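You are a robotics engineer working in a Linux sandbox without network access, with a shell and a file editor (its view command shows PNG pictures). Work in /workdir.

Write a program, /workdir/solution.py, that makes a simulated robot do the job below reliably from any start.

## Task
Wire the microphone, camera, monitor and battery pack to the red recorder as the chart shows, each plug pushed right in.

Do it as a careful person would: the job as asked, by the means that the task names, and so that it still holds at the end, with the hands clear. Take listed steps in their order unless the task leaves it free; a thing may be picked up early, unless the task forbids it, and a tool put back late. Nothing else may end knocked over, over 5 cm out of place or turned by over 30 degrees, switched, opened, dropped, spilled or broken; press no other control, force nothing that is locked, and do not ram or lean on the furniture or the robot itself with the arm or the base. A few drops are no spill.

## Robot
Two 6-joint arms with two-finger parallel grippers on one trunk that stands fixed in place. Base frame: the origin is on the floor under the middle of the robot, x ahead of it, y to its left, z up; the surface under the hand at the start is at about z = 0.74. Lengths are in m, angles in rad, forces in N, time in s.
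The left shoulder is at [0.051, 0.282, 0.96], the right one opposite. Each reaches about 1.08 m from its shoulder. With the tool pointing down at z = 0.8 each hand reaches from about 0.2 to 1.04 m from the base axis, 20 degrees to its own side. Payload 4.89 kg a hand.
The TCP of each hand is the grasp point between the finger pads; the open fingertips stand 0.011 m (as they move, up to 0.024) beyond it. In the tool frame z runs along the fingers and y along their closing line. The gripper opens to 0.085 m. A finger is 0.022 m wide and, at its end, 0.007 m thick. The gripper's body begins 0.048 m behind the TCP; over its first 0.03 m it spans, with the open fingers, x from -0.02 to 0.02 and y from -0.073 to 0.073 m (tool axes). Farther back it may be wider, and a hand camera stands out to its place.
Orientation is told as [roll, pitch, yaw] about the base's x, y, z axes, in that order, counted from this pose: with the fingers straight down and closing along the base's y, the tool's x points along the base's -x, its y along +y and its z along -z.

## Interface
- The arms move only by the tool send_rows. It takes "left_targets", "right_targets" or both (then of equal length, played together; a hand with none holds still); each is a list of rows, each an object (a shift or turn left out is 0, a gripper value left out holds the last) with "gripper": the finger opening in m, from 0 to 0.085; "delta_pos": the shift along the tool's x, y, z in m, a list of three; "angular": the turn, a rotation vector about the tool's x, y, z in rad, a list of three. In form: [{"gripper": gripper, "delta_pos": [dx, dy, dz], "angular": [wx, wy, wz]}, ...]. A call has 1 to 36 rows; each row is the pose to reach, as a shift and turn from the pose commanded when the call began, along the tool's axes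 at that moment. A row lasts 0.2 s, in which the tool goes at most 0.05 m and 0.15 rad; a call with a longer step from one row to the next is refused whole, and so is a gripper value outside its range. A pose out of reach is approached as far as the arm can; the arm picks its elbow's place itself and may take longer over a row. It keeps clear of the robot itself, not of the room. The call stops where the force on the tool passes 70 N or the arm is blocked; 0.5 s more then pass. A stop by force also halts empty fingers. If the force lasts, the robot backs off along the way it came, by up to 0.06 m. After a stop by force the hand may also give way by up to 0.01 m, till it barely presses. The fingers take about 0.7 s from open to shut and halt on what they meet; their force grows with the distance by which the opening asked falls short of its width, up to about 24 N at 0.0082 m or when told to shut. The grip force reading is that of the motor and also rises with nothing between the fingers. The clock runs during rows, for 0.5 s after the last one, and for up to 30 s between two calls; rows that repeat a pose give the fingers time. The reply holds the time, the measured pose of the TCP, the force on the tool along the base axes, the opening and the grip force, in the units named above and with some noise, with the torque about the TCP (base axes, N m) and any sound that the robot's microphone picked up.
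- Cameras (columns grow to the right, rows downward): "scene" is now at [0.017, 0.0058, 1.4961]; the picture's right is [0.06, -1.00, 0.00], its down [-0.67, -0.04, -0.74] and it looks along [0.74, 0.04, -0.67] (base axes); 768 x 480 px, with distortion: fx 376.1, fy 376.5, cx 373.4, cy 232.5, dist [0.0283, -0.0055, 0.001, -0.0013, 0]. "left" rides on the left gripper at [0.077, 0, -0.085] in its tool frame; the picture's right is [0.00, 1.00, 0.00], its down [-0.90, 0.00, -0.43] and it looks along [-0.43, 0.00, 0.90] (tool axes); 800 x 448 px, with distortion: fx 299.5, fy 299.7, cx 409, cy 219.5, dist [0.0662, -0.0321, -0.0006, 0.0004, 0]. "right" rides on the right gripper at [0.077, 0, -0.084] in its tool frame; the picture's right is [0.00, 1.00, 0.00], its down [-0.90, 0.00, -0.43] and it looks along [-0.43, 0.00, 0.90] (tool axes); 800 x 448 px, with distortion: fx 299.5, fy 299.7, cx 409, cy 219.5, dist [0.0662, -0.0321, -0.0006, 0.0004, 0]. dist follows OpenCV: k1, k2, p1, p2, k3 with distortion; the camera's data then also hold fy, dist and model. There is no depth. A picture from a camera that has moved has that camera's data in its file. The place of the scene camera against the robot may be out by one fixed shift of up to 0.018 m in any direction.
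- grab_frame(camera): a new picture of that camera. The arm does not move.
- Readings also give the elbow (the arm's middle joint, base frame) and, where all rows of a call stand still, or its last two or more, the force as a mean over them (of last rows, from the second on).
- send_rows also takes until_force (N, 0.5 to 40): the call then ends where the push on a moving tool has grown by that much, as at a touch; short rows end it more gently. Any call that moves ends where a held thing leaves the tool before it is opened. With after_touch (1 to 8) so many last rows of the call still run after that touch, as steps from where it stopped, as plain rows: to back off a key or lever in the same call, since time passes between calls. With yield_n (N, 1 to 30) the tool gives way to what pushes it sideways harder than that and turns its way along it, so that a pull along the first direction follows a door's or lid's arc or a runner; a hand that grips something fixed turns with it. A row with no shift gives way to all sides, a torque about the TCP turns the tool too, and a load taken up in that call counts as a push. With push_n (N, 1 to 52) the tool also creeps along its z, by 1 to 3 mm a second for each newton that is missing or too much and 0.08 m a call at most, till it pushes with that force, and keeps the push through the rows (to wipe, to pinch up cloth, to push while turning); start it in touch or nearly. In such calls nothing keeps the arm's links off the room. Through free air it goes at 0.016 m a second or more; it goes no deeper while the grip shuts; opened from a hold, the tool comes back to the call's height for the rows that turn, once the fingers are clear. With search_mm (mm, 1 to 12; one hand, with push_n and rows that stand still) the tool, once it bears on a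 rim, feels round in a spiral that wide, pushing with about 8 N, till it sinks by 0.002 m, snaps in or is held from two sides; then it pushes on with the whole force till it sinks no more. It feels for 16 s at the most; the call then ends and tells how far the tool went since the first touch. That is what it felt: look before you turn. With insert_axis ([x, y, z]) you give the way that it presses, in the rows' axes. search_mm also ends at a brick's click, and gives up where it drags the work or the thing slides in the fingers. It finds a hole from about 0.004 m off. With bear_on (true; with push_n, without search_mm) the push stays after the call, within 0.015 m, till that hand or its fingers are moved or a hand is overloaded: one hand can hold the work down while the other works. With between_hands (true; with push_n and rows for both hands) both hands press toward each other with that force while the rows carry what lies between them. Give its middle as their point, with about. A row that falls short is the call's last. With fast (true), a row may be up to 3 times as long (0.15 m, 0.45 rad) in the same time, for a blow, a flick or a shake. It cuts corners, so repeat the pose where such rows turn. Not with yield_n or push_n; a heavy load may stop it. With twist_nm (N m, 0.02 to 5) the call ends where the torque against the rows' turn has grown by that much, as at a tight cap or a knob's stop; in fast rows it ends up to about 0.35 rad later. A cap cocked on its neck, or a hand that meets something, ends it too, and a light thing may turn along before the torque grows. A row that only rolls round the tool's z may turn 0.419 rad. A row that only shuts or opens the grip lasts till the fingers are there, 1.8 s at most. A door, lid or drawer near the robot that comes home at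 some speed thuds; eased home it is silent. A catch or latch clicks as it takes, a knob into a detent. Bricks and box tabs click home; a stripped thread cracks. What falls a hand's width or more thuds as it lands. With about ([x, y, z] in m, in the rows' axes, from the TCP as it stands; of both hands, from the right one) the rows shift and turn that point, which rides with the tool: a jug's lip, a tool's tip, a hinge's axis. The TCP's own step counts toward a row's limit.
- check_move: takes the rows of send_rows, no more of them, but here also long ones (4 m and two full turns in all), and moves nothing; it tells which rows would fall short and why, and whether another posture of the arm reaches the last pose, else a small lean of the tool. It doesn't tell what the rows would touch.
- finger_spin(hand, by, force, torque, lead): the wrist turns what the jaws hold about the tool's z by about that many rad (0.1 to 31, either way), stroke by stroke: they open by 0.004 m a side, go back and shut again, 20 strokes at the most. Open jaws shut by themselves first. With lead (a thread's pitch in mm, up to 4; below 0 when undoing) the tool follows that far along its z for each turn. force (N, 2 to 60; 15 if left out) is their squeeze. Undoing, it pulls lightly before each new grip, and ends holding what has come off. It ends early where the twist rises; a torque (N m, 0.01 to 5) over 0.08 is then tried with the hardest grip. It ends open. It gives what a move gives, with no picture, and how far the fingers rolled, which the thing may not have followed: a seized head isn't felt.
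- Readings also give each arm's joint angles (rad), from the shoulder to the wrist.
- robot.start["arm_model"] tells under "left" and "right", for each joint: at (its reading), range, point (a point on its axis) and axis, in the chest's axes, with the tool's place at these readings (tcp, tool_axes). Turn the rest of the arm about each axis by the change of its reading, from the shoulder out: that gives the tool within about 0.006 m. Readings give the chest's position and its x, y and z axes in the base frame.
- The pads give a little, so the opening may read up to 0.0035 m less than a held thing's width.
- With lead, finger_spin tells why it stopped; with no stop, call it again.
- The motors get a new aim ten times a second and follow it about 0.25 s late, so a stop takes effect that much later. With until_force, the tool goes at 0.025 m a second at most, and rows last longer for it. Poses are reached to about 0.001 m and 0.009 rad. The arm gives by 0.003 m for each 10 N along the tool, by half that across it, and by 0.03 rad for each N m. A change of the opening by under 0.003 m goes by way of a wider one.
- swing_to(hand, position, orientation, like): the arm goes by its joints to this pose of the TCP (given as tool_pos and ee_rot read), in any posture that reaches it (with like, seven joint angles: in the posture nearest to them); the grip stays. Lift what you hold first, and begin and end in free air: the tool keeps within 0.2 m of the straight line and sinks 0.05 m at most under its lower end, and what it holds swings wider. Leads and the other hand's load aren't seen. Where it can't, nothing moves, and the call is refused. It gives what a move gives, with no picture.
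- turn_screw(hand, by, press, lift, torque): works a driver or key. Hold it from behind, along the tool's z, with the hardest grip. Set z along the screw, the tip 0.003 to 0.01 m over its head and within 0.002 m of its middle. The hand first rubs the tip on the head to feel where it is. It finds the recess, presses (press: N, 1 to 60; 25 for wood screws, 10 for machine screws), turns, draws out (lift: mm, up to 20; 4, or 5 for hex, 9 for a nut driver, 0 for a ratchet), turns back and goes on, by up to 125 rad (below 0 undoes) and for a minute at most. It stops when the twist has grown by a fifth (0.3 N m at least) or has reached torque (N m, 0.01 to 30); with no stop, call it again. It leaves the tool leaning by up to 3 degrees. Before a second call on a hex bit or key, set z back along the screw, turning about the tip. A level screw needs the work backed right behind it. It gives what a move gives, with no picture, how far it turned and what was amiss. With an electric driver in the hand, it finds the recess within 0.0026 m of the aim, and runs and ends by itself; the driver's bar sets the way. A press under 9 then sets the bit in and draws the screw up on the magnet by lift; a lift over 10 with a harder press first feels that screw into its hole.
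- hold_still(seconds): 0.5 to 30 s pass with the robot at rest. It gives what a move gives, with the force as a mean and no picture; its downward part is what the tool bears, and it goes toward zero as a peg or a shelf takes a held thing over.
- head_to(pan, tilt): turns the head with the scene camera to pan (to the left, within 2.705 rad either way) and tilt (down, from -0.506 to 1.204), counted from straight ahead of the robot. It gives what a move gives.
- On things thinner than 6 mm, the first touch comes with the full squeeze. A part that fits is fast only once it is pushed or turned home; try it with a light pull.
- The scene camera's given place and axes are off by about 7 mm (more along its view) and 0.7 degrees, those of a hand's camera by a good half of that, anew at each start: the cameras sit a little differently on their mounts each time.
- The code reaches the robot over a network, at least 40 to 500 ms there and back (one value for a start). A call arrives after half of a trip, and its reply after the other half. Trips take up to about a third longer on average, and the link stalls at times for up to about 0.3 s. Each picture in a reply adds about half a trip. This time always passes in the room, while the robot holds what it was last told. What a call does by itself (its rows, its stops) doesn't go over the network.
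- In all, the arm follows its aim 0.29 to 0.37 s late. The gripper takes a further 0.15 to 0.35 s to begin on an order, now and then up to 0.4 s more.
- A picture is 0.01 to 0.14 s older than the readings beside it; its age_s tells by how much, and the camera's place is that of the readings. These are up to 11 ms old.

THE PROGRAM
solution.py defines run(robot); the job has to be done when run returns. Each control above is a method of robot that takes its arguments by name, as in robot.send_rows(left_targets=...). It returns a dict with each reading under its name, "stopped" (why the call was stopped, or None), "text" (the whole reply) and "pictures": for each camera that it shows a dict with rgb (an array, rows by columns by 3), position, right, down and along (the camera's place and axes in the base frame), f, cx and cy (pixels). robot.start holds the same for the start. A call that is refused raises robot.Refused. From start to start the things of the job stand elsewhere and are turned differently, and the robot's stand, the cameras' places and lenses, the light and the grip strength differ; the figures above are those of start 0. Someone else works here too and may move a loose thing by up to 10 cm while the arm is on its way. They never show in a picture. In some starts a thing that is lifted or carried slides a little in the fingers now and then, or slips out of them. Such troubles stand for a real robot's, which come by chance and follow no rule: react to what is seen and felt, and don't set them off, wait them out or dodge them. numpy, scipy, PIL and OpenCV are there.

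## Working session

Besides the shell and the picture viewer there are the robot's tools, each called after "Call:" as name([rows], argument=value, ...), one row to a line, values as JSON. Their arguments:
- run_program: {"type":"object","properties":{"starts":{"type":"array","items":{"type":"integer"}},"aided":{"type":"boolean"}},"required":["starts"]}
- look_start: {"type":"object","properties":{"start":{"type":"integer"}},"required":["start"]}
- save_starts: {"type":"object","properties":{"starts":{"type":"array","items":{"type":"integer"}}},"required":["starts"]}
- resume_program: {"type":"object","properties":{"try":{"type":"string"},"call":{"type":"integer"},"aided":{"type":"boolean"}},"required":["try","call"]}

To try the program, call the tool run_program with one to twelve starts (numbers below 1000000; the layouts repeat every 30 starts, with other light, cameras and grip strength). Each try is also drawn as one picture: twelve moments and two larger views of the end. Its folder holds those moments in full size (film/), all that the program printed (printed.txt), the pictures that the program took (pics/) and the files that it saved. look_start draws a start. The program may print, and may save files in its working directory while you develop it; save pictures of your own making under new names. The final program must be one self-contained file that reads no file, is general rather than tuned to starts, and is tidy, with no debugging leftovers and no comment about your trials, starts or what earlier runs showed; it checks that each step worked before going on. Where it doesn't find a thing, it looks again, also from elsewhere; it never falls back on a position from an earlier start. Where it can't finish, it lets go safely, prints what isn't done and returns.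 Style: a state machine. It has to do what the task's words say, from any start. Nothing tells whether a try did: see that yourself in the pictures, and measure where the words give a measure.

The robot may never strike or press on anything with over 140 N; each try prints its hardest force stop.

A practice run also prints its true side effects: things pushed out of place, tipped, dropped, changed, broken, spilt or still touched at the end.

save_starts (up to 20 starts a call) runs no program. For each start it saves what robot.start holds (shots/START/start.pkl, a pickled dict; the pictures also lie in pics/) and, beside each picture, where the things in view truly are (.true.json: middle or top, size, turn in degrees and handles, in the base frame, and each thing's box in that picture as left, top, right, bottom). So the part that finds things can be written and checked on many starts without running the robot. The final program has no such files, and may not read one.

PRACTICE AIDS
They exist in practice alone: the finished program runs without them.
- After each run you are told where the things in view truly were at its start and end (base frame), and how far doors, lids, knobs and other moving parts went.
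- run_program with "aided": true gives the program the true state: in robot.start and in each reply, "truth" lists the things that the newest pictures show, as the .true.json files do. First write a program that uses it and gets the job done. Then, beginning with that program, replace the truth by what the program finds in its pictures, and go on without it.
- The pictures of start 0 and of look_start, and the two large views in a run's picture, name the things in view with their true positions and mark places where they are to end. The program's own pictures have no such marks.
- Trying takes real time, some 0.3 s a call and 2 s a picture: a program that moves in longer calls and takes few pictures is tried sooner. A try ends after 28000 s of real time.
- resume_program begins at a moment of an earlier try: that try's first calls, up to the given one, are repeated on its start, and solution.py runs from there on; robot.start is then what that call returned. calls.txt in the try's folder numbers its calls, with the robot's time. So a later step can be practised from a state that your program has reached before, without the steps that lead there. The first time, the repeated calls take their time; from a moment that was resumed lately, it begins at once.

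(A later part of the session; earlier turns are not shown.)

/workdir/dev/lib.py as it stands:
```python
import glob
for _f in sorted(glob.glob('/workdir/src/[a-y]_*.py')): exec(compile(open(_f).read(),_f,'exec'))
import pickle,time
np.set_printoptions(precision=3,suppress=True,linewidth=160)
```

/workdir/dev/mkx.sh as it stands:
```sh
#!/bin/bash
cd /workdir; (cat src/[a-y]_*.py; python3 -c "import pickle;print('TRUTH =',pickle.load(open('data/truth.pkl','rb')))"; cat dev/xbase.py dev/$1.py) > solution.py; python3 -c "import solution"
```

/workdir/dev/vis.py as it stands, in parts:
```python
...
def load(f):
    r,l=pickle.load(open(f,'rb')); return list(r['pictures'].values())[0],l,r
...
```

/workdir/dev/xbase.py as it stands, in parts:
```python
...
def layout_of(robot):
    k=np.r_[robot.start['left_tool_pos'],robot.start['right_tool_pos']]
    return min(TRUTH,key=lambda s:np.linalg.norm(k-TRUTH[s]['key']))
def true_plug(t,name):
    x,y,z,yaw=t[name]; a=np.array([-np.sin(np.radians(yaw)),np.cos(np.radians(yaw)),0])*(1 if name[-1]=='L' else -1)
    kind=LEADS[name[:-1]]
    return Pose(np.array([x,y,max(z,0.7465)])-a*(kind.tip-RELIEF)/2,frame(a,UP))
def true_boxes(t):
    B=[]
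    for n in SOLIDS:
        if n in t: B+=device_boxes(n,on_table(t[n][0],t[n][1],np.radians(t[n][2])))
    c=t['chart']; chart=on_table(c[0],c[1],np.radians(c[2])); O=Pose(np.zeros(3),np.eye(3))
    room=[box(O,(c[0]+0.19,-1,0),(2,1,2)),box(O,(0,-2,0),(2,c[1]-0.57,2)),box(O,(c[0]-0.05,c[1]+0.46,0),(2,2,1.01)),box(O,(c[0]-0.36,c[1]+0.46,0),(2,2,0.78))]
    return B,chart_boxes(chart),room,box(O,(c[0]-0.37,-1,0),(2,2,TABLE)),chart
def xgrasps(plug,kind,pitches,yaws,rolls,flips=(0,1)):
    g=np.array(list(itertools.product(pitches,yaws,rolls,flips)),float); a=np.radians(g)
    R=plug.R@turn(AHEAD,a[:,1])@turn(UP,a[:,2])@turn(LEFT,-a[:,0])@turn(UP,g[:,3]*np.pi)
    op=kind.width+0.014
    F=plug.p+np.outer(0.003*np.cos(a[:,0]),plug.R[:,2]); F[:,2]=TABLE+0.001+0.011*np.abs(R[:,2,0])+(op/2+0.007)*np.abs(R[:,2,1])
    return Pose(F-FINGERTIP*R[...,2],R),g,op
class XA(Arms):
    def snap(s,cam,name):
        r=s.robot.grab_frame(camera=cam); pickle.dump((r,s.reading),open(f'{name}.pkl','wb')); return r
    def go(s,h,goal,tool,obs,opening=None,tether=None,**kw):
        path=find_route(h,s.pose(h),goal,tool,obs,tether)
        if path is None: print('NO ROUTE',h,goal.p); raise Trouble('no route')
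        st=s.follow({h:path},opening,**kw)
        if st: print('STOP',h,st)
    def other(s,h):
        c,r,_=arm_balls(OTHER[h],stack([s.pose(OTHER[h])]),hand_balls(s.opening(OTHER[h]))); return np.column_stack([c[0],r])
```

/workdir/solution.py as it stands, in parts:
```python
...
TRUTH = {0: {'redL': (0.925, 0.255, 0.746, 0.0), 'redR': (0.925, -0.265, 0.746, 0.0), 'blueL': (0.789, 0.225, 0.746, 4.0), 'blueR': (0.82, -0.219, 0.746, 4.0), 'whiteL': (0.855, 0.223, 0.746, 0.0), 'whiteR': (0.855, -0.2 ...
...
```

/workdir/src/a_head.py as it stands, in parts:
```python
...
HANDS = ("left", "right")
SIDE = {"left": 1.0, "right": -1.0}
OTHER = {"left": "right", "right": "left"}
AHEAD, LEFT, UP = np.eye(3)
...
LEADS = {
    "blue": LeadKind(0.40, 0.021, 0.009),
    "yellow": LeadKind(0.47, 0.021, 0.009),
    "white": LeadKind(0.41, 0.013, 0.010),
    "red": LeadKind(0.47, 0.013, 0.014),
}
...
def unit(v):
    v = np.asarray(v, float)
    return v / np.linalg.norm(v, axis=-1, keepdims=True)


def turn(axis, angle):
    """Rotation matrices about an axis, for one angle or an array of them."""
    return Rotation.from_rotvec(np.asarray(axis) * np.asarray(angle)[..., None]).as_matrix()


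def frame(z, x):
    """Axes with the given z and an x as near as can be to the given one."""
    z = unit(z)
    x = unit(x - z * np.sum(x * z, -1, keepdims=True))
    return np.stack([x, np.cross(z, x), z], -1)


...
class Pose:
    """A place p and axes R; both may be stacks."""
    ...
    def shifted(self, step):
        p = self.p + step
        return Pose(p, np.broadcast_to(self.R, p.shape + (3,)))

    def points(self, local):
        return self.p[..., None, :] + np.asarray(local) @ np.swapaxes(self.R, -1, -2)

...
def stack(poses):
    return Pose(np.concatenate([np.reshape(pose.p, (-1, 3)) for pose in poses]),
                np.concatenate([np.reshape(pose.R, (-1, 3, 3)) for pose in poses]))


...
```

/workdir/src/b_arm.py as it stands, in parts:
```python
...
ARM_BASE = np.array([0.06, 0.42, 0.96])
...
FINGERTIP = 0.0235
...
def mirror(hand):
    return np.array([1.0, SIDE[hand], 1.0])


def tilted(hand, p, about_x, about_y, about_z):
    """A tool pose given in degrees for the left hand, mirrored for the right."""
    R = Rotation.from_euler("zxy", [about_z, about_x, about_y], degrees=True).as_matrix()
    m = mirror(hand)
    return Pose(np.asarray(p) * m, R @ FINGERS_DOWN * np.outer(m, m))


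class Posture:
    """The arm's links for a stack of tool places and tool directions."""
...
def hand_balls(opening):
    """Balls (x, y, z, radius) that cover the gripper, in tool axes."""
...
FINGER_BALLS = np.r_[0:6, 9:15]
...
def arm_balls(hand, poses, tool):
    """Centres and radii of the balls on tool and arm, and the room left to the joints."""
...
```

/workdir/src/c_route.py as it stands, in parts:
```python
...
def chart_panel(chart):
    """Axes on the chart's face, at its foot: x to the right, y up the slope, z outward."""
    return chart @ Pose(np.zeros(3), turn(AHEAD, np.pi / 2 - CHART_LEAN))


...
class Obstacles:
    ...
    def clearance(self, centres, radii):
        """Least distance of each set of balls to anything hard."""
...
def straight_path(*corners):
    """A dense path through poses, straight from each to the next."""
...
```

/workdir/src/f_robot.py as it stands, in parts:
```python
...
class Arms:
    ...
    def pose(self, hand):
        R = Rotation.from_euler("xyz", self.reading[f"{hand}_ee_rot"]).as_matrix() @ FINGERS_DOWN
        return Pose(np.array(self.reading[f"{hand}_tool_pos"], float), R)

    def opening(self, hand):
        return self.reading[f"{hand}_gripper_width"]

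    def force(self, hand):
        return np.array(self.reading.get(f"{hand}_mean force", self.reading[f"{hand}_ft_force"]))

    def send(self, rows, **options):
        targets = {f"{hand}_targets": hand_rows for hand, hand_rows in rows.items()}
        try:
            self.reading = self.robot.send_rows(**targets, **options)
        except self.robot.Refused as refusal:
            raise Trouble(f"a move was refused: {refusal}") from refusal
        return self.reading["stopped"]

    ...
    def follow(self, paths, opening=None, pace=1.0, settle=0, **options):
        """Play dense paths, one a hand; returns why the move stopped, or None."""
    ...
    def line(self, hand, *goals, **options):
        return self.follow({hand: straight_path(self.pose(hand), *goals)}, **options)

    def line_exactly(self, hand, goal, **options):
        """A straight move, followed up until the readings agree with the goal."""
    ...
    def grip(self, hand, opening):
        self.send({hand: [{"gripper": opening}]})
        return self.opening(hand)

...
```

```bash
cd /workdir; cat > dev/x4.py <<'P'
BOTH={6,9,11,17,19,21,23,24,26}
INSIDE={2:'right',12:'left',13:'right',14:'right',16:'right',25:'right',27:'right',29:'right'}
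def reachable(h,tip,R,least=0):
    base=ARM_BASE*mirror(h); d=unit((np.asarray(tip)-base)*[1,1,0])
    Rs=turn(np.cross(d,UP),np.radians(np.arange(least,66,3.)))@R; P=Pose(tip-FINGERTIP*Rs[...,2],Rs)
    return P[np.argmax(Posture(h,P.p,Rs[...,2]).room>0.012)]
def run(robot):
    A=XA(robot); s=layout_of(robot); t=TRUTH[s]; kind=LEADS['red']
    dev,ch,room,table,chart=true_boxes(t); x0,y0=chart.p[:2]
    obs=lambda k:Obstacles(dev+ch+room+[table],A.other(k))
    A.follow({k:straight_path(A.pose(k),tilted(k,[0.58,0.36,1.03],0,0,0)) for k in HANDS},0.0)
    def reds(n):
        r=A.snap('scene',n); print(n,[(np.round((np.array(x['centre'])-[x0,y0,.74])*1000).tolist()) for x in r['truth'] if x['name']=='red plug'])
    def take(h):
        plug=true_plug(t,'red'+h[0].upper())
        G,g,op=xgrasps(plug,kind,range(60,121,10),range(-20,21,10),range(-30,31,5))
        c,r,rm=arm_balls(h,G,hand_balls(op)); gap=Obstacles(dev+ch+room).clearance(c,r)
        cost=np.abs(g[:,0]-90)/20+np.abs(g[:,1])/5+np.abs(g[:,2])/3+100*(rm<0.006)+100*(gap<0.002)+3*np.exp(-gap/0.01)+g[:,3]
        k=np.argmin(cost); G=G[k]
        pre=G.shifted(-0.03*G.R[:,2]); A.go(h,pre,hand_balls(op),obs(h),op)
        A.line_exactly(h,G.shifted(-0.006*G.R[:,2])); A.line(h,G,until_force=4)
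        if g[k,2]: A.grip(h,kind.width+0.004); A.line(h,G.shifted(-0.006*UP),until_force=3)
        print(s,h,'grasp',g[k],gap[k].round(3),rm[k].round(3),'w',A.grip(h,0))
        A.line(h,A.pose(h).shifted(0.005*UP))
        return frame(-UP,G.R[:,0])
    tip=lambda h:A.pose(h).p+FINGERTIP*A.pose(h).R[:,2]
    def pull(h,goal,step=0.04):
        p0=A.pose(h); m=int(np.ceil(np.linalg.norm(goal.p-p0.p)/step)); path=straight_path(p0,goal); o=OTHER[h]
        for i in range(1,m+1):
            st=A.line(h,path[int(40*i/m)],pace=0.35)
            print('  ',((tip(h)-[x0,y0,.74])*1000).round(),'F',A.force(h).round(),'o',A.force(o).round(),round(A.opening(h)*1000),round(A.opening(o)*1000),'STOP' if st else '')
            if np.linalg.norm(A.force(h))>24 or A.opening(h)<0.005: return False
        return True
    b='left' if s in BOTH else INSIDE[s]; a=OTHER[b]; sb=SIDE[b]; sa=-sb
    Rb=take(b)
    if s in BOTH:
        Ra=take(a); home=A.pose(b)
        A.line(b,home.shifted([0,y0+sb*0.232-tip(b)[1],0]),until_force=3)
        Rq=lambda d:turn(UP,sa*np.radians(d))@Ra
        A.line(a,reachable(a,np.array([x0-0.012,y0+sa*0.25,0.755]),Rq(25)),pace=0.4)
        A.line(a,reachable(a,np.array([x0-0.032,y0+sa*0.205,0.755]),Rq(80),18),pace=0.5)
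        pull(a,reachable(a,np.array([x0-0.030,y0+sa*0.05,0.755]),Rq(90),18),0.03)
        reds('s0')
        A.line(a,reachable(a,np.array([x0-0.035,y0+sa*0.21,0.755]),Rq(40),9),pace=0.6); A.grip(a,0.027)
        A.line(a,A.pose(a).shifted(-0.05*A.pose(a).R[:,2])); A.grip(a,0)
    pt=chart_panel(chart).points([[-sb*0.03,0.05,0]])[0]; axis=unit([np.sin(0.45),0,-np.cos(0.45)])
    hold=reachable(a,pt,frame(axis,-AHEAD))
    A.go(a,hold.shifted(-0.04*axis),hand_balls(0),obs(a),0.0)
    A.line(a,hold.shifted(0.012*axis),until_force=6)
    print('press',A.pose(a).p-hold.p,A.force(a)); reds('s1')
    if s in BOTH: A.line(b,home,pace=0.4)
    for w in ((-0.06,0.245,0.77),(-0.2,0.19,0.85),(-0.32,0.15,0.92)):
        if not pull(b,reachable(b,np.array([x0+w[0],y0+sb*w[1],w[2]]),Rb),0.05): break
    reds('s2')
    A.line(a,A.pose(a).shifted(-0.06*axis)); A.go(a,tilted(a,[0.58,0.36,1.03],0,0,0),hand_balls(0),obs(a),0.0)
    A.line(b,reachable(b,np.array([x0-0.03,y0+sb*0.26,0.82]),Rb),reachable(b,np.array([x0-0.03,y0+sb*0.26,0.752]),Rb),pace=0.6); A.grip(b,0.027)
    A.line(b,A.pose(b).shifted(-0.05*A.pose(b).R[:,2])); A.go(b,tilted(b,[0.58,0.36,1.03],0,0,0),hand_balls(0.03),obs(b),0.0)
    reds('s3')
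P
dev/mkx.sh x4; cat dev/fake.py | head -30; python3 dev/fake.py 9 11 17 26 2 2>&1 | grep -v '^   ' | tail -30
```

```text
import sys,pickle,numpy as np; sys.path.insert(0,'/workdir')
import solution as S
from scipy.spatial.transform import Rotation as Rot
class Fake:
    class Refused(Exception): pass
    def __init__(s,n): s.start=pickle.load(open(f'/workdir/shots/{n}/start.pkl','rb')); s.cur=dict(s.start); s.t=0
    def send_rows(s,**kw):
        c=dict(s.cur,stopped=None)
        for h in S.HANDS:
            rows=kw.get(h+'_targets')
            if not rows: continue
            assert len(rows)<=36
            R=Rot.from_euler('xyz',c[h+'_ee_rot']).as_matrix()@S.FINGERS_DOWN; p=np.array(c[h+'_tool_pos']); lp=np.zeros(3); lr=Rot.identity()
            for r in rows:
                dp=np.array(r.get('delta_pos',[0,0,0])); dr=Rot.from_rotvec(r.get('angular',[0,0,0]))
                assert np.linalg.norm(dp-lp)<=0.05 and (lr.inv()*dr).magnitude()<=0.15,(dp,lp,(lr.inv()*dr).magnitude()); lp,lr=dp,dr
                if 'gripper' in r: c[h+'_gripper_width']=max(r['gripper'],0.013)
            c[h+'_tool_pos']=list(p+R@lp); c[h+'_ee_rot']=list(Rot.from_matrix(R@lr.as_matrix()@S.FINGERS_DOWN.T).as_euler('xyz'))
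        s.t+=0.2*len(rows or kw.get('left_targets'))+0.9; s.cur=c; return c
    def grab_frame(s,camera): return {"truth":[]}
if __name__=='__main__':
    import os,time; os.makedirs('/tmp/f',exist_ok=True); os.chdir('/tmp/f')
    for n in sys.argv[1:]:
        t=time.time(); r=Fake(int(n)); S.run(r); print('sim',r.t,'cpu',time.time()-t)
9 left grasp [90.  0.  0.  1.] 0.017 0.025 w 0.013
9 right grasp [90.  0.  5.  0.] 0.021 0.018 w 0.013
s0 []
press [ 0.005 -0.    -0.011] [-0.2 -0.1 -0.2]
s1 []
s2 []
s3 []
sim 77.39999999999999 cpu 11.340045928955078
11 left grasp [100.   0. -25.   0.] 0.016 0.011 w 0.013
11 right grasp [90.  0. 30.  0.] 0.031 0.014 w 0.013
s0 []
NO ROUTE right [ 1.047 -0.051  0.84 ]
Traceback (most recent call last):
  File "/workdir/dev/fake.py", line 24, in <module>
  File "/workdir/solution.py", line 551, in run
  File "/workdir/solution.py", line 499, in go
solution.Trouble: no route
```

```bash
cd /workdir; python3 - <<'P'
s=open('dev/x4.py').read()
s=s.replace("    hold=reachable(a,pt,frame(axis,-AHEAD))\n","""    Z=np.array([unit(np.sin(l)*np.array([np.cos(w),np.sin(w),0])-np.cos(l)*UP) for l in np.radians(np.arange(25,66,5)) for w in np.radians(np.arange(-30,31,10)) for _ in range(8)])
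    Hs=Pose(pt-FINGERTIP*Z,frame(Z,-AHEAD)@turn(UP,np.tile(np.arange(8)*np.pi/4,len(Z)//8)))
    c,r,rm=arm_balls(a,Hs,np.delete(hand_balls(0),FINGER_BALLS,0)); gap=obs(a).clearance(c,r)
    k=np.argmin(Z[:,2]+100*(rm<0.015)+3*np.exp(-gap/0.01)+np.abs(Z[:,1])); hold=Hs[k]; axis=Z[k]; print('hold',axis,hold.R[:,0],gap[k],rm[k])
""")
open('dev/x4.py','w').write(s)
P
dev/mkx.sh x4; python3 dev/fake.py 11 17 19 23 26 2 2>&1 | grep -v '^   \|^s[0-9]\|^press' | tail -30
```

```text
11 left grasp [100.   0. -25.   0.] 0.016 0.011 w 0.013
11 right grasp [90.  0. 30.  0.] 0.031 0.014 w 0.013
hold [ 0.574  0.    -0.819] [-0.819  0.    -0.574] 0.025044873372359958 -0.03278584215082492
NO ROUTE right [ 1.038 -0.051  0.835]
Traceback (most recent call last):
  File "/workdir/dev/fake.py", line 24, in <module>
  File "/workdir/solution.py", line 554, in run
  File "/workdir/solution.py", line 499, in go
solution.Trouble: no route
```

```bash
cd /workdir; cat > /tmp/a.py <<'P'
exec(open('dev/lib.py').read()); TRUTH=pickle.load(open('data/truth.pkl','rb')); exec(open('dev/xbase.py').read())
t=TRUTH[11]; dev,ch,room,table,chart=true_boxes(t)
for a,u in (('right',-0.03),('right',0.03),('left',-0.03),('left',-0.08)):
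  pt=chart_panel(chart).points([[u,0.05,0]])[0]; print(a,pt)
  for l in np.radians([30,40,50,60,70]):
    d=unit((pt-ARM_BASE*mirror(a))*[1,1,0]); Z=np.array([np.sin(l)*d-np.cos(l)*UP]*4)
    Hs=Pose(pt-FINGERTIP*Z,frame(Z,-AHEAD)@turn(UP,np.arange(4)*np.pi/2))
    c,r,rm=arm_balls(a,Hs,np.delete(hand_balls(0),FINGER_BALLS,0)); print(round(np.degrees(l)),rm,Obstacles(dev+ch+room+[table]).clearance(c,r))
P
python3 /tmp/a.py
```

```text
right [ 1.075 -0.051  0.783]
30 [-0.038 -0.038 -0.038 -0.038] [0.021 0.013 0.021 0.013]
40 [-0.01 -0.01 -0.01 -0.01] [0.023 0.018 0.023 0.018]
50 [0.007 0.007 0.007 0.007] [0.024 0.022 0.024 0.022]
60 [0.014 0.014 0.014 0.014] [-0.023 -0.023 -0.023 -0.023]
70 [0.008 0.008 0.008 0.008] [-0.067 -0.067 -0.067 -0.067]
right [ 1.075 -0.111  0.783]
30 [-0.019 -0.019 -0.019 -0.019] [0.021 0.013 0.021 0.013]
40 [0.008 0.008 0.    0.008] [0.024 0.019 0.024 0.019]
50 [0.026 0.026 0.008 0.026] [0.025 0.023 0.025 0.023]
60 [0.032 0.032 0.02  0.032] [-0.023 -0.023 -0.023 -0.023]
70 [0.026 0.026 0.026 0.026] [-0.062 -0.062 -0.062 -0.062]
left [ 1.075 -0.051  0.783]
30 [-0.077 -0.077 -0.077 -0.077] [0.019 0.012 0.019 0.012]
40 [-0.049 -0.049 -0.049 -0.049] [0.021 0.017 0.021 0.017]
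50 [-0.032 -0.032 -0.032 -0.032] [0.01 0.01 0.01 0.01]
60 [-0.025 -0.025 -0.025 -0.025] [-0.038 -0.038 -0.038 -0.038]
70 [-0.03 -0.03 -0.03 -0.03] [-0.054 -0.054 -0.054 -0.054]
left [ 1.074 -0.001  0.783]
30 [-0.056 -0.056 -0.056 -0.056] [0.02  0.012 0.02  0.012]
40 [-0.028 -0.028 -0.028 -0.028] [0.022 0.017 0.022 0.017]
50 [-0.011 -0.011 -0.011 -0.011] [-0.008 -0.008 -0.008 -0.008]
60 [-0.004 -0.004 -0.004 -0.004] [-0.048 -0.048 -0.048 -0.048]
70 [-0.01 -0.01 -0.01 -0.01] [-0.051 -0.051 -0.051 -0.051]
```

```bash
cd /workdir; python3 - <<'P'
s=open('dev/x4.py').read()
i=s.index("    pt=chart_panel"); j=s.index("    A.go(a,hold.shifted")
s=s[:i]+"""    q=np.array(list(itertools.product(np.arange(-0.03,0.13,0.015),np.radians(np.arange(25,61,5)),np.radians(np.arange(-30,31,10)),np.arange(4)*np.pi/2)))
    pt=chart_panel(chart).points(np.column_stack([sb*q[:,0],0.04+0*q[:,0],0*q[:,0]]))
    Z=np.column_stack([np.sin(q[:,1])*np.cos(q[:,2]),np.sin(q[:,1])*np.sin(q[:,2]),-np.cos(q[:,1])])
    Hs=Pose(pt-FINGERTIP*Z,frame(Z,-AHEAD)@turn(UP,q[:,3]))
    c,r,rm=arm_balls(a,Hs,np.delete(hand_balls(0),FINGER_BALLS,0)); gap=obs(a).clearance(c,r)
    k=np.argmin(20*q[:,0]+Z[:,2]+100*(rm<0.018)+3*np.exp(-gap/0.01)+np.abs(Z[:,1])); hold=Hs[k]; axis=Z[k]; print('hold',q[k],gap[k].round(3),rm[k].round(3))
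"""+s[j:]
s=s.replace("pull(a,reachable(a,np.array([x0-0.030,y0+sa*0.05,0.755]),Rq(90),18),0.03)","pull(a,reachable(a,np.array([x0-0.030,y0+sa*0.06,0.755]),Rq(90),18),0.03)")
s=s.replace("    return P[np.argmax(Posture(h,P.p,Rs[...,2]).room>0.012)]","    return P[np.argmax(np.minimum(Posture(h,P.p,Rs[...,2]).room,0.012))]")
open('dev/x4.py','w').write(s)
P
dev/mkx.sh x4; python3 dev/fake.py 11 17 19 23 26 13 2>&1 | grep -v '^   \|^s[0-9]\|^press' | tail -30
```

```text
11 left grasp [100.   0. -25.   0.] 0.016 0.011 w 0.013
11 right grasp [90.  0. 30.  0.] 0.031 0.014 w 0.013
hold [0.015 0.785 0.349 0.   ] 0.024 0.019
sim 81.29999999999997 cpu 10.819312572479248
17 left grasp [ 90.   0. -15.   1.] 0.038 0.009 w 0.013
17 right grasp [90.  0. 15.  0.] 0.009 0.022 w 0.013
hold [-0.03   0.698  0.     0.   ] 0.027 0.026
sim 78.69999999999999 cpu 12.195769309997559
19 left grasp [90.  0. -5.  0.] 0.009 0.01 w 0.013
19 right grasp [90.  0.  0.  0.] 0.027 0.025 w 0.013
hold [-0.03   0.611  0.     0.   ] 0.025 0.059
sim 75.69999999999997 cpu 12.141306400299072
23 left grasp [110.   0. -10.   0.] 0.022 0.01 w 0.013
23 right grasp [80.  0.  5.  0.] 0.017 0.01 w 0.013
hold [-0.03   0.611  0.     0.   ] 0.025 0.02
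sim 79.89999999999998 cpu 13.530212879180908
26 left grasp [100.   0. -20.   0.] 0.023 0.008 w 0.013
26 right grasp [70.  0. 25.  0.] 0.012 0.007 w 0.013
hold [0.06  0.785 0.349 0.   ] 0.023 0.018
sim 80.69999999999997 cpu 17.4506618976593
13 right grasp [90.  0. 25.  0.] 0.032 0.017 w 0.013
hold [ 0.105  0.785 -0.175  0.   ] 0.013 0.018
sim 46.5 cpu 15.001352310180664
```

Call:
run_program(starts=[9,11,17,19,13,2], aided=true)

```text
start 9: the program ran to its end; ended at 84 s after 45 calls; force stops 0; side effects: none; picture: runs/017_start9/film.png
truly, at the start (base frame, m): red lead middle [0.959, -0.006, 0.746]; red plug middle [0.941, 0.254, 0.746], turned 4.0 degrees; red plug middle [0.974, -0.266, 0.747], turned 4.0 degrees; blue lead middle [0.82, 0.034, 0.743]; blue plug middle [0.822, 0.256, 0.746], turned 0.0 degrees; blue plug middle [0.818, -0.189, 0.746], turned -1.0 degrees; white lead middle [0.855, -0.005, 0.743]; white plug middle [0.855, 0.223, 0.746], turned 0.0 degrees; white plug middle [0.855, -0.233, 0.746], turned 0.0 degrees; yellow lead middle [0.89, -0.015, 0.743]; yellow plug middle [0.89, 0.242, 0.746], turned 0.0 degrees; yellow plug middle [0.89, -0.272, 0.746], turned 0.0 degrees; battery pack middle [0.682, -0.198, 0.771], turned -98.0 degrees; camera middle [0.679, 0.236, 0.781], turned -112.0 degrees; monitor middle [0.877, -0.387, 0.795], turned -81.0 degrees; recorder middle [0.727, -0.023, 0.767], turned -96.0 degrees
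truly, at the end (base frame, m): red lead middle [0.893, 0.12, 0.761]; red plug middle [0.917, 0.252, 0.748], turned 171.0 degrees; red plug middle [0.93, 0.119, 0.764], turned 176.0 degrees; blue lead middle [0.82, 0.034, 0.743]; blue plug middle [0.822, 0.256, 0.746], turned 0.0 degrees; blue plug middle [0.816, -0.188, 0.746], turned 3.0 degrees; white lead middle [0.854, -0.005, 0.743]; white plug middle [0.854, 0.223, 0.746], turned -3.0 degrees; white plug middle [0.854, -0.233, 0.746], turned 0.0 degrees; yellow lead middle [0.881, -0.021, 0.743]; yellow plug middle [0.874, 0.235, 0.746], turned -10.0 degrees; yellow plug middle [0.891, -0.278, 0.746], turned -5.0 degrees; camera middle [0.679, 0.236, 0.781], turned -112.0 degrees; battery pack middle [0.682, -0.198, 0.771], turned -98.0 degrees; thumb nut middle [0.715, 0.48, 0.753], turned -90.0 degrees; thumb nut middle [0.715, 0.54, 0.753], turned -90.0 degrees
9 left grasp [90.  0.  0.  1.] 0.017 0.025 w 0.0129
9 right grasp [90.  0.  5.  0.] 0.021 0.018 w 0.0131
   [ -30. -192.   15.] F [ -1. -39.  -0.] o [ 1. 38. -1.] 14 13 
s0 [[7.0, 250.0, 11.0], [-34.0, -193.0, 20.0]]
hold [-0.03   0.611  0.     0.   ] 0.025 0.041
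press [-0.014  0.     0.02 ] [-0.7 -1.  -1.6]
s1 [[5.0, 231.0, 11.0], [-35.0, -226.0, 16.0]]
   [-27. 251.  18.] F [ 3.  0. -2.] o [-2. -2.  1.] 13 0 
   [-61. 245.  30.] F [ 3. -0. -2.] o [-2. -0.  2.] 13 0 
   [-94. 232.  49.] F [ 7.  0. -6.] o [-14.  -1.   8.] 13 0 
   [-129.  219.   70.] F [ 9.  3. -7.] o [-15.  -4.  12.] 13 0 
   [-166.  204.   90.] F [ 7.  1. -6.] o [-16.  -0.  12.] 13 0 
   [-200.  190.  111.] F [ 6. -1. -5.] o [-12.   3.   7.] 13 0 
   [-238.  176.  134.] F [10. -4. -6.] o [-12.   4.  10.] 13 0 
   [-278.  164.  156.] F [ 8. -5. -7.] o [-11.   5.   8.] 13 0 
   [-320.  151.  180.] F [12. -4. -8.] o [-14.   6.  12.] 13 0 
s2 [[-320.0, 152.0, 185.0], [-42.0, -129.0, 33.0]]
s3 [[-19.0, 257.0, 8.0], [-6.0, 124.0, 24.0]]

start 11: the program ran to its end; ended at 74 s after 41 calls; force stops 0; side effects: none; picture: runs/017_start11/film.png
truly, at the start (base frame, m): red lead middle [1.068, -0.08, 0.745]; red plug middle [1.052, 0.18, 0.746], turned 5.0 degrees; red plug middle [1.085, -0.339, 0.746], turned 4.0 degrees; blue lead middle [0.906, -0.026, 0.743]; blue plug middle [0.918, 0.196, 0.746], turned -3.0 degrees; blue plug middle [0.894, -0.248, 0.746], turned -3.0 degrees; white lead middle [0.949, -0.028, 0.743]; white plug middle [0.952, 0.2, 0.746], turned -1.0 degrees; white plug middle [0.945, -0.255, 0.746], turned -1.0 degrees; yellow lead middle [0.99, -0.067, 0.743]; yellow plug middle [0.992, 0.191, 0.746], turned 0.0 degrees; yellow plug middle [0.989, -0.324, 0.746], turned 0.0 degrees; battery pack middle [0.794, -0.275, 0.771], turned -117.0 degrees; camera middle [0.785, 0.139, 0.781], turned -72.0 degrees; recorder middle [0.831, -0.089, 0.767], turned -98.0 degrees
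truly, at the end (base frame, m): red lead middle [1.067, -0.076, 0.746]; red plug middle [1.033, 0.176, 0.749], turned 17.0 degrees; red plug middle [1.033, -0.313, 0.746], turned -56.0 degrees; blue lead middle [0.906, -0.026, 0.743]; blue plug middle [0.918, 0.196, 0.746], turned -3.0 degrees; blue plug middle [0.894, -0.248, 0.746], turned -3.0 degrees; white lead middle [0.949, -0.028, 0.743]; white plug middle [0.952, 0.2, 0.746], turned -1.0 degrees; white plug middle [0.945, -0.255, 0.746], turned -1.0 degrees; yellow lead middle [0.988, -0.07, 0.743]; yellow plug middle [0.98, 0.188, 0.746], turned 4.0 degrees; yellow plug middle [0.985, -0.328, 0.746], turned -4.0 degrees; battery pack middle [0.794, -0.275, 0.771], turned -117.0 degrees; thumb nut middle [0.815, 0.43, 0.753], turned -90.0 degrees; thumb nut middle [0.815, 0.49, 0.753], turned -90.0 degrees; camera middle [0.785, 0.139, 0.781], turned -72.0 degrees
11 left grasp [100.   0. -25.   0.] 0.016 0.011 w 0.0144
11 right grasp [90.  0. 30.  0.] 0.031 0.014 w 0.0148
   [ -32. -180.   11.] F [ 0. -1.  0.] o [ 0.  1. -1.] 0 14 STOP
s0 [[2.0, 234.0, 11.0], [-34.0, -224.0, 6.0]]
hold [0.015 0.785 0.349 0.   ] 0.024 0.019
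press [-0.003 -0.001  0.003] [-1.2  1.   0.5]
s1 [[2.0, 235.0, 11.0], [-21.0, -233.0, 6.0]]
   [-30. 252.  22.] F [-0. -0.  0.] o [-3.  0.  0.] 13 0 
   [-30. 252.  20.] F [ 0.  1. -1.] o [ 0. -0.  0.] 0 0 STOP
s2 [[-18.0, 257.0, 9.0], [-17.0, -232.0, 6.0]]
s3 [[-17.0, 257.0, 9.0], [-17.0, -232.0, 6.0]]

start 17: the program ran to its end; ended at 91 s after 50 calls; force stops 0; side effects: none; picture: runs/017_start17/film.png
truly, at the start (base frame, m): red lead middle [1.017, -0.058, 0.746]; red plug middle [1.012, 0.203, 0.746], turned 1.0 degrees; red plug middle [1.02, -0.319, 0.746], turned 1.0 degrees; blue lead middle [0.87, -0.075, 0.743]; blue plug middle [0.87, 0.147, 0.746], turned 0.0 degrees; blue plug middle [0.87, -0.297, 0.746], turned 0.0 degrees; white lead middle [0.905, -0.055, 0.743]; white plug middle [0.905, 0.173, 0.746], turned 0.0 degrees; white plug middle [0.905, -0.283, 0.746], turned 0.0 degrees; yellow lead middle [0.94, -0.065, 0.743]; yellow plug middle [0.94, 0.192, 0.746], turned 0.0 degrees; yellow plug middle [0.94, -0.322, 0.746], turned 0.0 degrees; battery pack middle [0.727, -0.31, 0.771], turned -114.0 degrees; camera middle [0.768, 0.24, 0.781], turned -100.0 degrees; monitor middle [0.912, -0.438, 0.795], turned -75.0 degrees; recorder middle [0.772, -0.056, 0.767], turned -85.0 degrees
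truly, at the end (base frame, m): red lead middle [0.947, 0.027, 0.753]; red plug middle [0.974, 0.199, 0.749], turned 164.0 degrees; red plug middle [0.96, -0.029, 0.747], turned 36.0 degrees; blue lead middle [0.87, -0.075, 0.743]; blue plug middle [0.87, 0.147, 0.746], turned 0.0 degrees; blue plug middle [0.87, -0.297, 0.746], turned 0.0 degrees; white lead middle [0.905, -0.055, 0.743]; white plug middle [0.901, 0.172, 0.746], turned 4.0 degrees; white plug middle [0.905, -0.283, 0.746], turned 0.0 degrees; yellow lead middle [0.933, -0.062, 0.743]; yellow plug middle [0.918, 0.195, 0.746], turned 3.0 degrees; yellow plug middle [0.939, -0.32, 0.746], turned -1.0 degrees; battery pack middle [0.727, -0.31, 0.771], turned -114.0 degrees; thumb nut middle [0.765, 0.43, 0.753], turned -90.0 degrees; camera middle [0.768, 0.24, 0.781], turned -100.0 degrees; thumb nut middle [0.765, 0.49, 0.753], turned -90.0 degrees
17 left grasp [ 90.   0. -15.   1.] 0.038 0.009 w 0.0138
17 right grasp [90.  0. 15.  0.] 0.009 0.022 w 0.0142
   [ -32. -178.   15.] F [-1. -5. -2.] o [0. 6. 0.] 14 13 
   [ -32. -146.   15.] F [ 0. -2. -1.] o [-0.  1.  0.] 13 13 
   [ -31. -120.   15.] F [-0. -3. -1.] o [ 0.  2. -0.] 13 13 
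   [-31. -90.  15.] F [-0. -3. -2.] o [-1.  6.  0.] 13 13 
   [-30. -60.  15.] F [-0. -6. -1.] o [-1.  7. -0.] 13 13 
s0 [[16.0, 237.0, 9.0], [-32.0, -60.0, 16.0]]
hold [-0.03   0.698  0.     0.   ] 0.027 0.026
press [-0.    -0.001  0.004] [ 0.2  0.5 -0.7]
s1 [[16.0, 234.0, 10.0], [-42.0, -164.0, 8.0]]
   [-18. 260.  17.] F [11.  6. -6.] o [-20.  -9.  11.] 13 0 
   [-63. 242.  33.] F [ 0.  0. -0.] o [-4.  1.  4.] 13 0 
   [-94. 227.  49.] F [15. -5. -7.] o [-24.   1.  12.] 13 0 
   [-133.  217.   73.] F [10. -4. -6.] o [-20.   7.  12.] 13 0 
   [-165.  204.   90.] F [10. -4. -6.] o [-19.   7.  11.] 13 0 
   [-201.  190.  109.] F [ 8. -4. -6.] o [-12.   6.   6.] 13 0 
   [-235.  176.  133.] F [ 21.  -8. -11.] o [-23.   6.  17.] 13 0 
s2 [[-235.0, 178.0, 135.0], [-35.0, 4.0, 10.0]]
s3 [[-21.0, 264.0, 9.0], [-35.0, 36.0, 7.0]]

start 19: the program ran to its end; ended at 86 s after 48 calls; force stops 0; side effects: none; picture: runs/017_start19/film.png
truly, at the start (base frame, m): red lead middle [0.958, -0.067, 0.745]; red plug middle [0.966, 0.193, 0.746], turned -1.0 degrees; red plug middle [0.951, -0.326, 0.748], turned -4.0 degrees; blue lead middle [0.812, -0.066, 0.743]; blue plug middle [0.809, 0.157, 0.746], turned 1.0 degrees; blue plug middle [0.815, -0.288, 0.746], turned 1.0 degrees; white lead middle [0.857, -0.074, 0.743]; white plug middle [0.857, 0.154, 0.746], turned 0.0 degrees; white plug middle [0.856, -0.302, 0.746], turned 0.0 degrees; yellow lead middle [0.89, -0.065, 0.743]; yellow plug middle [0.89, 0.192, 0.746], turned 0.0 degrees; yellow plug middle [0.89, -0.322, 0.746], turned 0.0 degrees; camera middle [0.713, 0.182, 0.781], turned -77.0 degrees; battery pack middle [0.677, -0.272, 0.771], turned -63.0 degrees; thumb nut middle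 [0.715, 0.43, 0.753], turned -90.0 degrees; microphone middle [0.884, 0.314, 0.82], turned -89.0 degrees
truly, at the end (base frame, m): red lead middle [0.859, -0.037, 0.749]; red plug middle [0.923, 0.203, 0.749], turned -157.0 degrees; red plug middle [0.847, -0.245, 0.751], turned -146.0 degrees; blue lead middle [0.813, -0.066, 0.743]; blue plug middle [0.809, 0.157, 0.746], turned 1.0 degrees; blue plug middle [0.814, -0.288, 0.746], turned 1.0 degrees; white lead middle [0.857, -0.074, 0.743]; white plug middle [0.857, 0.154, 0.746], turned 0.0 degrees; white plug middle [0.856, -0.302, 0.746], turned -2.0 degrees; yellow lead middle [0.889, -0.065, 0.743]; yellow plug middle [0.884, 0.193, 0.746], turned 2.0 degrees; yellow plug middle [0.89, -0.323, 0.746], turned 0.0 degrees; battery pack middle [0.677, -0.272, 0.771], turned -63.0 degrees; thumb nut middle [0.715, 0.43, 0.753], turned -90.0 degrees; thumb nut middle [0.715, 0.49, 0.753], turned -90.0 degrees; camera middle [0.713, 0.182, 0.781], turned -77.0 degrees
19 left grasp [90.  0. -5.  0.] 0.009 0.01 w 0.0131
19 right grasp [90.  0.  0.  0.] 0.027 0.025 w 0.0129
   [ -33. -180.   13.] F [-2. -9. -4.] o [ 1.  9. -0.] 13 13 
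   [ -31. -145.   15.] F [-1. -9. -4.] o [2. 8. 1.] 13 13 
   [ -31. -118.   15.] F [-1. -6. -3.] o [2. 7. 1.] 13 13 
   [-30. -86.  16.] F [-1. -4. -1.] o [0. 6. 1.] 13 13 
   [-30. -59.  16.] F [ 0. -3. -1.] o [-1.  3. -1.] 13 13 
s0 [[19.0, 236.0, 11.0], [-34.0, -60.0, 24.0]]
hold [-0.03   0.611  0.     0.   ] 0.025 0.059
press [-0.003 -0.001  0.007] [0.2 0.  0. ]
s1 [[19.0, 235.0, 12.0], [-42.0, -196.0, 16.0]]
   [-20. 249.  18.] F [ 1. -0. -1.] o [-1. -1.  1.] 13 0 
   [-58. 246.  30.] F [10. -2. -5.] o [-17.   1.   8.] 13 0 
   [-93. 232.  49.] F [10. -4. -6.] o [-17.   6.  12.] 13 0 
   [-132.  220.   71.] F [ 0. -0. -0.] o [ 0.  0. -0.] 13 0 
   [-163.  204.   91.] F [-0. -0. -0.] o [0. 0. 1.] 13 0 
   [-200.  188.  110.] F [ 0. -1. -0.] o [0. 0. 0.] 13 0 
   [-240.  176.  132.] F [ 3. -3. -2.] o [-4.  3.  2.] 13 0 
   [-278.  164.  156.] F [0. 1. 0.] o [-1. -2.  2.] 13 0 
   [-319.  149.  181.] F [0. 0. 0.] o [-2. -0.  1.] 13 0 
s2 [[-319.0, 152.0, 186.0], [-89.0, -177.0, 13.0]]
s3 [[-24.0, 268.0, 9.0], [-100.0, -180.0, 11.0]]

start 13: the program ran to its end; ended at 56 s after 30 calls; force stops 1, the hardest at 70 N; side effects: none; picture: runs/017_start13/film.png
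truly, at the start (base frame, m): red lead middle [1.046, -0.013, 0.744]; red plug middle [1.038, 0.247, 0.746], turned 2.0 degrees; red plug middle [1.056, -0.272, 0.746], turned 0.0 degrees; blue lead middle [0.874, -0.011, 0.743]; blue plug middle [0.85, 0.21, 0.746], turned 6.0 degrees; blue plug middle [0.898, -0.233, 0.746], turned 6.0 degrees; white lead middle [0.947, 0.033, 0.743]; white plug middle [0.94, 0.261, 0.746], turned 2.0 degrees; white plug middle [0.953, -0.195, 0.746], turned 2.0 degrees; yellow lead middle [0.99, -0.015, 0.743]; yellow plug middle [0.99, 0.242, 0.746], turned 0.0 degrees; yellow plug middle [0.99, -0.272, 0.746], turned 0.0 degrees; camera middle [0.76, 0.21, 0.781], turned -91.0 degrees; battery pack middle [0.795, -0.27, 0.771], turned -108.0 degrees; microphone middle [0.864, 0.361, 0.82], turned -72.0 degrees; monitor middle [0.844, -0.468, 0.795], turned -86.0 degrees
truly, at the end (base frame, m): red lead middle [0.95, -0.056, 0.749]; red plug middle [1.034, 0.152, 0.746], turned 126.0 degrees; red plug middle [1.027, -0.274, 0.749], turned 16.0 degrees; blue lead middle [0.874, -0.011, 0.743]; blue plug middle [0.85, 0.21, 0.746], turned 6.0 degrees; blue plug middle [0.898, -0.233, 0.746], turned 6.0 degrees; white lead middle [0.947, 0.033, 0.743]; white plug middle [0.94, 0.261, 0.746], turned 2.0 degrees; white plug middle [0.954, -0.195, 0.746], turned 3.0 degrees; yellow lead middle [0.986, -0.015, 0.743]; yellow plug middle [0.989, 0.242, 0.746], turned 1.0 degrees; yellow plug middle [0.986, -0.272, 0.746], turned 0.0 degrees; battery pack middle [0.795, -0.27, 0.771], turned -108.0 degrees; camera middle [0.76, 0.21, 0.781], turned -91.0 degrees; thumb nut middle [0.815, 0.48, 0.753], turned -90.0 degrees; microphone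 middle [0.864, 0.361, 0.82], turned -72.0 degrees
13 right grasp [90.  0. 25.  0.] 0.032 0.017 w 0.015
hold [ 0.105  0.785 -0.175  0.   ] 0.013 0.018
press [ 0.002  0.001 -0.   ] [-0.6  0.1 -0.6]
s1 [[-8.0, 259.0, 6.0], [8.0, -257.0, 10.0]]
   [ -26. -249.   19.] F [ 2.  1. -3.] o [-10.  -1.   4.] 14 0 
   [ -58. -244.   30.] F [ 8.  5. -4.] o [-15.   2.   7.] 13 0 
   [ -59. -244.   30.] F [-1. -0.  1.] o [0. 1. 1.] 13 0 STOP
   [-129. -218.   69.] F [-0.  0.  0.] o [-3. -2.  1.] 13 0 
   [-164. -202.   91.] F [0. 0. 1.] o [-3. -0.  2.] 13 0 
   [-199. -190.  110.] F [-1.  1.  0.] o [-3. -1.  2.] 13 0 
   [-240. -177.  133.] F [-0. -0. -1.] o [-3. -2.  2.] 13 0 
   [-278. -166.  156.] F [-1.  0.  0.] o [-3. -1.  2.] 13 0 
   [-320. -150.  180.] F [-1.  0. -0.] o [-2. -1.  2.] 13 0 
s2 [[-18.0, 172.0, 7.0], [-320.0, -152.0, 179.0]]
s3 [[-12.0, 167.0, 6.0], [-19.0, -259.0, 9.0]]

start 2: the program ran to its end; ended at 51 s after 27 calls; force stops 0; side effects: none; picture: runs/017_start2/film.png
truly, at the start (base frame, m): red lead middle [0.969, -0.114, 0.745]; red plug middle [0.942, 0.143, 0.746], turned -1.0 degrees; red plug middle [0.993, -0.373, 0.746], turned 5.0 degrees; blue lead middle [0.814, -0.131, 0.743]; blue plug middle [0.817, 0.092, 0.746], turned -1.0 degrees; blue plug middle [0.81, -0.353, 0.746], turned -1.0 degrees; white lead middle [0.855, -0.105, 0.743]; white plug middle [0.855, 0.123, 0.746], turned 0.0 degrees; white plug middle [0.855, -0.333, 0.746], turned 0.0 degrees; yellow lead middle [0.887, -0.13, 0.743]; yellow plug middle [0.889, 0.128, 0.746], turned 0.0 degrees; yellow plug middle [0.887, -0.387, 0.746], turned 0.0 degrees; camera middle [0.706, 0.127, 0.781], turned -115.0 degrees; battery pack middle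 [0.727, -0.373, 0.771], turned -85.0 degrees; thumb nut middle [0.715, 0.38, 0.753], turned -90.0 degrees; microphone middle [0.86, 0.257, 0.82], turned -98.0 degrees
truly, at the end (base frame, m): red lead middle [0.9, -0.171, 0.747]; red plug middle [0.899, 0.067, 0.746], turned 10.0 degrees; red plug middle [0.917, -0.402, 0.75], turned 124.0 degrees; blue lead middle [0.814, -0.131, 0.743]; blue plug middle [0.817, 0.092, 0.746], turned -1.0 degrees; blue plug middle [0.81, -0.353, 0.746], turned -1.0 degrees; white lead middle [0.855, -0.105, 0.743]; white plug middle [0.855, 0.123, 0.746], turned 0.0 degrees; white plug middle [0.855, -0.333, 0.746], turned 0.0 degrees; yellow lead middle [0.886, -0.13, 0.743]; yellow plug middle [0.889, 0.128, 0.746], turned -1.0 degrees; yellow plug middle [0.885, -0.387, 0.746], turned 2.0 degrees; battery pack middle [0.727, -0.373, 0.771], turned -85.0 degrees; thumb nut middle [0.715, 0.38, 0.753], turned -90.0 degrees; thumb nut middle [0.715, 0.44, 0.753], turned -90.0 degrees; white spacer middle [0.78, 0.38, 0.757], turned -90.0 degrees
2 right grasp [90.  0.  5.  0.] 0.016 0.011 w 0.013
hold [-0.015  0.785 -0.524  0.   ] 0.02 0.019
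press [ 0.    -0.003 -0.001] [ 0.4  0.5 -0.5]
s1 [[-5.0, 256.0, 6.0], [45.0, -258.0, 12.0]]
   [  11. -252.   14.] F [ 3.  1. -1.] o [-4.  1.  0.] 13 0 
   [ -22. -250.   22.] F [ 9.  1. -5.] o [-18.   2.   7.] 13 0 
   [ -60. -243.   30.] F [ 9.  4. -5.] o [-21.  -8.   9.] 13 0 
   [ -95. -229.   51.] F [ 9.  5. -6.] o [-17.  -7.   9.] 13 0 
   [-129. -218.   69.] F [ 7.  5. -5.] o [-15.  -7.   6.] 13 0 
   [-163. -202.   89.] F [16.  8. -9.] o [-19.  -7.  12.] 13 0 
   [-199. -190.  111.] F [ 19.  10. -11.] o [-24.  -8.  16.] 13 0 
s2 [[-43.0, 171.0, 6.0], [-199.0, -192.0, 116.0]]
s3 [[-47.0, 182.0, 6.0], [-29.0, -287.0, 10.0]]
```

```bash
cd /workdir; cat > dev/x5.py <<'P'
def run(robot):
    A=XA(robot); s=layout_of(robot); t=TRUTH[s]
    dev,ch,room,table,chart=true_boxes(t); x0,y0=chart.p[:2]
    obs=lambda k:Obstacles(dev+ch+room+[table],A.other(k))
    A.follow({k:straight_path(A.pose(k),tilted(k,[0.58,0.36,1.03],0,0,0)) for k in HANDS},0.0)
    a,b='right','left'
    pt=chart_panel(chart).points([[0.03,0.05,0]])[0]; z=unit([np.sin(0.8),0.15,-np.cos(0.8)])
    hold=Pose(pt-FINGERTIP*z,frame(z,-LEFT))
    A.go(a,hold.shifted(-0.04*z),hand_balls(0),obs(a),0.0)
    A.line(a,hold.shifted(0.02*AHEAD),until_force=8); print('touch',A.pose(a).p-hold.p,A.force(a))
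    z=unit([0.6,-0.35,-0.6]); look=Pose(np.array([x0-0.07,y0+0.15,0.81]),frame(z,-UP)@turn(UP,0.0))
    best=None
    for zz in ([0.6,-0.3,-0.6],[0.5,-0.3,-0.7],[0.4,-0.3,-0.8]):
      for dz in (0.80,0.82,0.84,0.86):
        P=Pose(np.array([x0-0.04,y0+0.12,dz]),frame(unit(zz),-UP)); c,r,rm=arm_balls(b,stack([P]),hand_balls(0.085)); g=obs(b).clearance(c,r)[0]
        if g>0.012 and rm[0]>0.005 and (best is None or P.points([[0.077,0,-0.085]])[0,2]<best[0]): best=(P.points([[0.077,0,-0.085]])[0,2],P)
    print('cam z',best[0]); A.go(b,best[1],hand_balls(0.085),obs(b),0.085); A.snap(b,'a0')
    R=A.pose(a).R; ax=(R.T@AHEAD).tolist()
    A.send({a:[{}]*5},push_n=16,insert_axis=ax); print('press',A.pose(a).p-hold.p,A.force(a))
    for i in range(2):
        A.send({a:[{'delta_pos':(R.T@UP*0.002*(k+1)).tolist()} for k in range(6)]+[{'delta_pos':(R.T@UP*0.012).tolist()}]*2},push_n=16,insert_axis=ax,bear_on=True); print('up',A.pose(a).p-hold.p,A.force(a))
        A.snap(b,f'a{i+1}')
    A.snap('scene','s')
P
dev/mkx.sh x5; python3 dev/fake.py 17 2 9 2>&1 | tail -30
```

```text
touch [ 0.02 -0.    0.  ] [ 0.  -0.5 -0.2]
cam z 0.7992742552441721
press [ 0.02 -0.    0.  ] [ 0.  -0.5 -0.2]
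up [ 0.02  -0.     0.012] [ 0.  -0.5 -0.2]
up [ 0.02  -0.     0.024] [ 0.  -0.5 -0.2]
sim 17.700000000000003 cpu 3.850979804992676
touch [0.02 0.   0.  ] [ 0.6 -0.1  0.3]
cam z 0.8160274154713312
press [0.02 0.   0.  ] [ 0.6 -0.1  0.3]
up [0.02  0.    0.012] [ 0.6 -0.1  0.3]
up [0.02  0.    0.024] [ 0.6 -0.1  0.3]
sim 17.700000000000003 cpu 4.011435031890869
touch [ 0.02 -0.    0.  ] [-0.2 -0.1 -0.2]
cam z 0.8160274154713312
press [ 0.02 -0.    0.  ] [-0.2 -0.1 -0.2]
up [ 0.02  -0.     0.012] [-0.2 -0.1 -0.2]
up [ 0.02  -0.     0.024] [-0.2 -0.1 -0.2]
sim 17.1 cpu 3.7444653511047363
```

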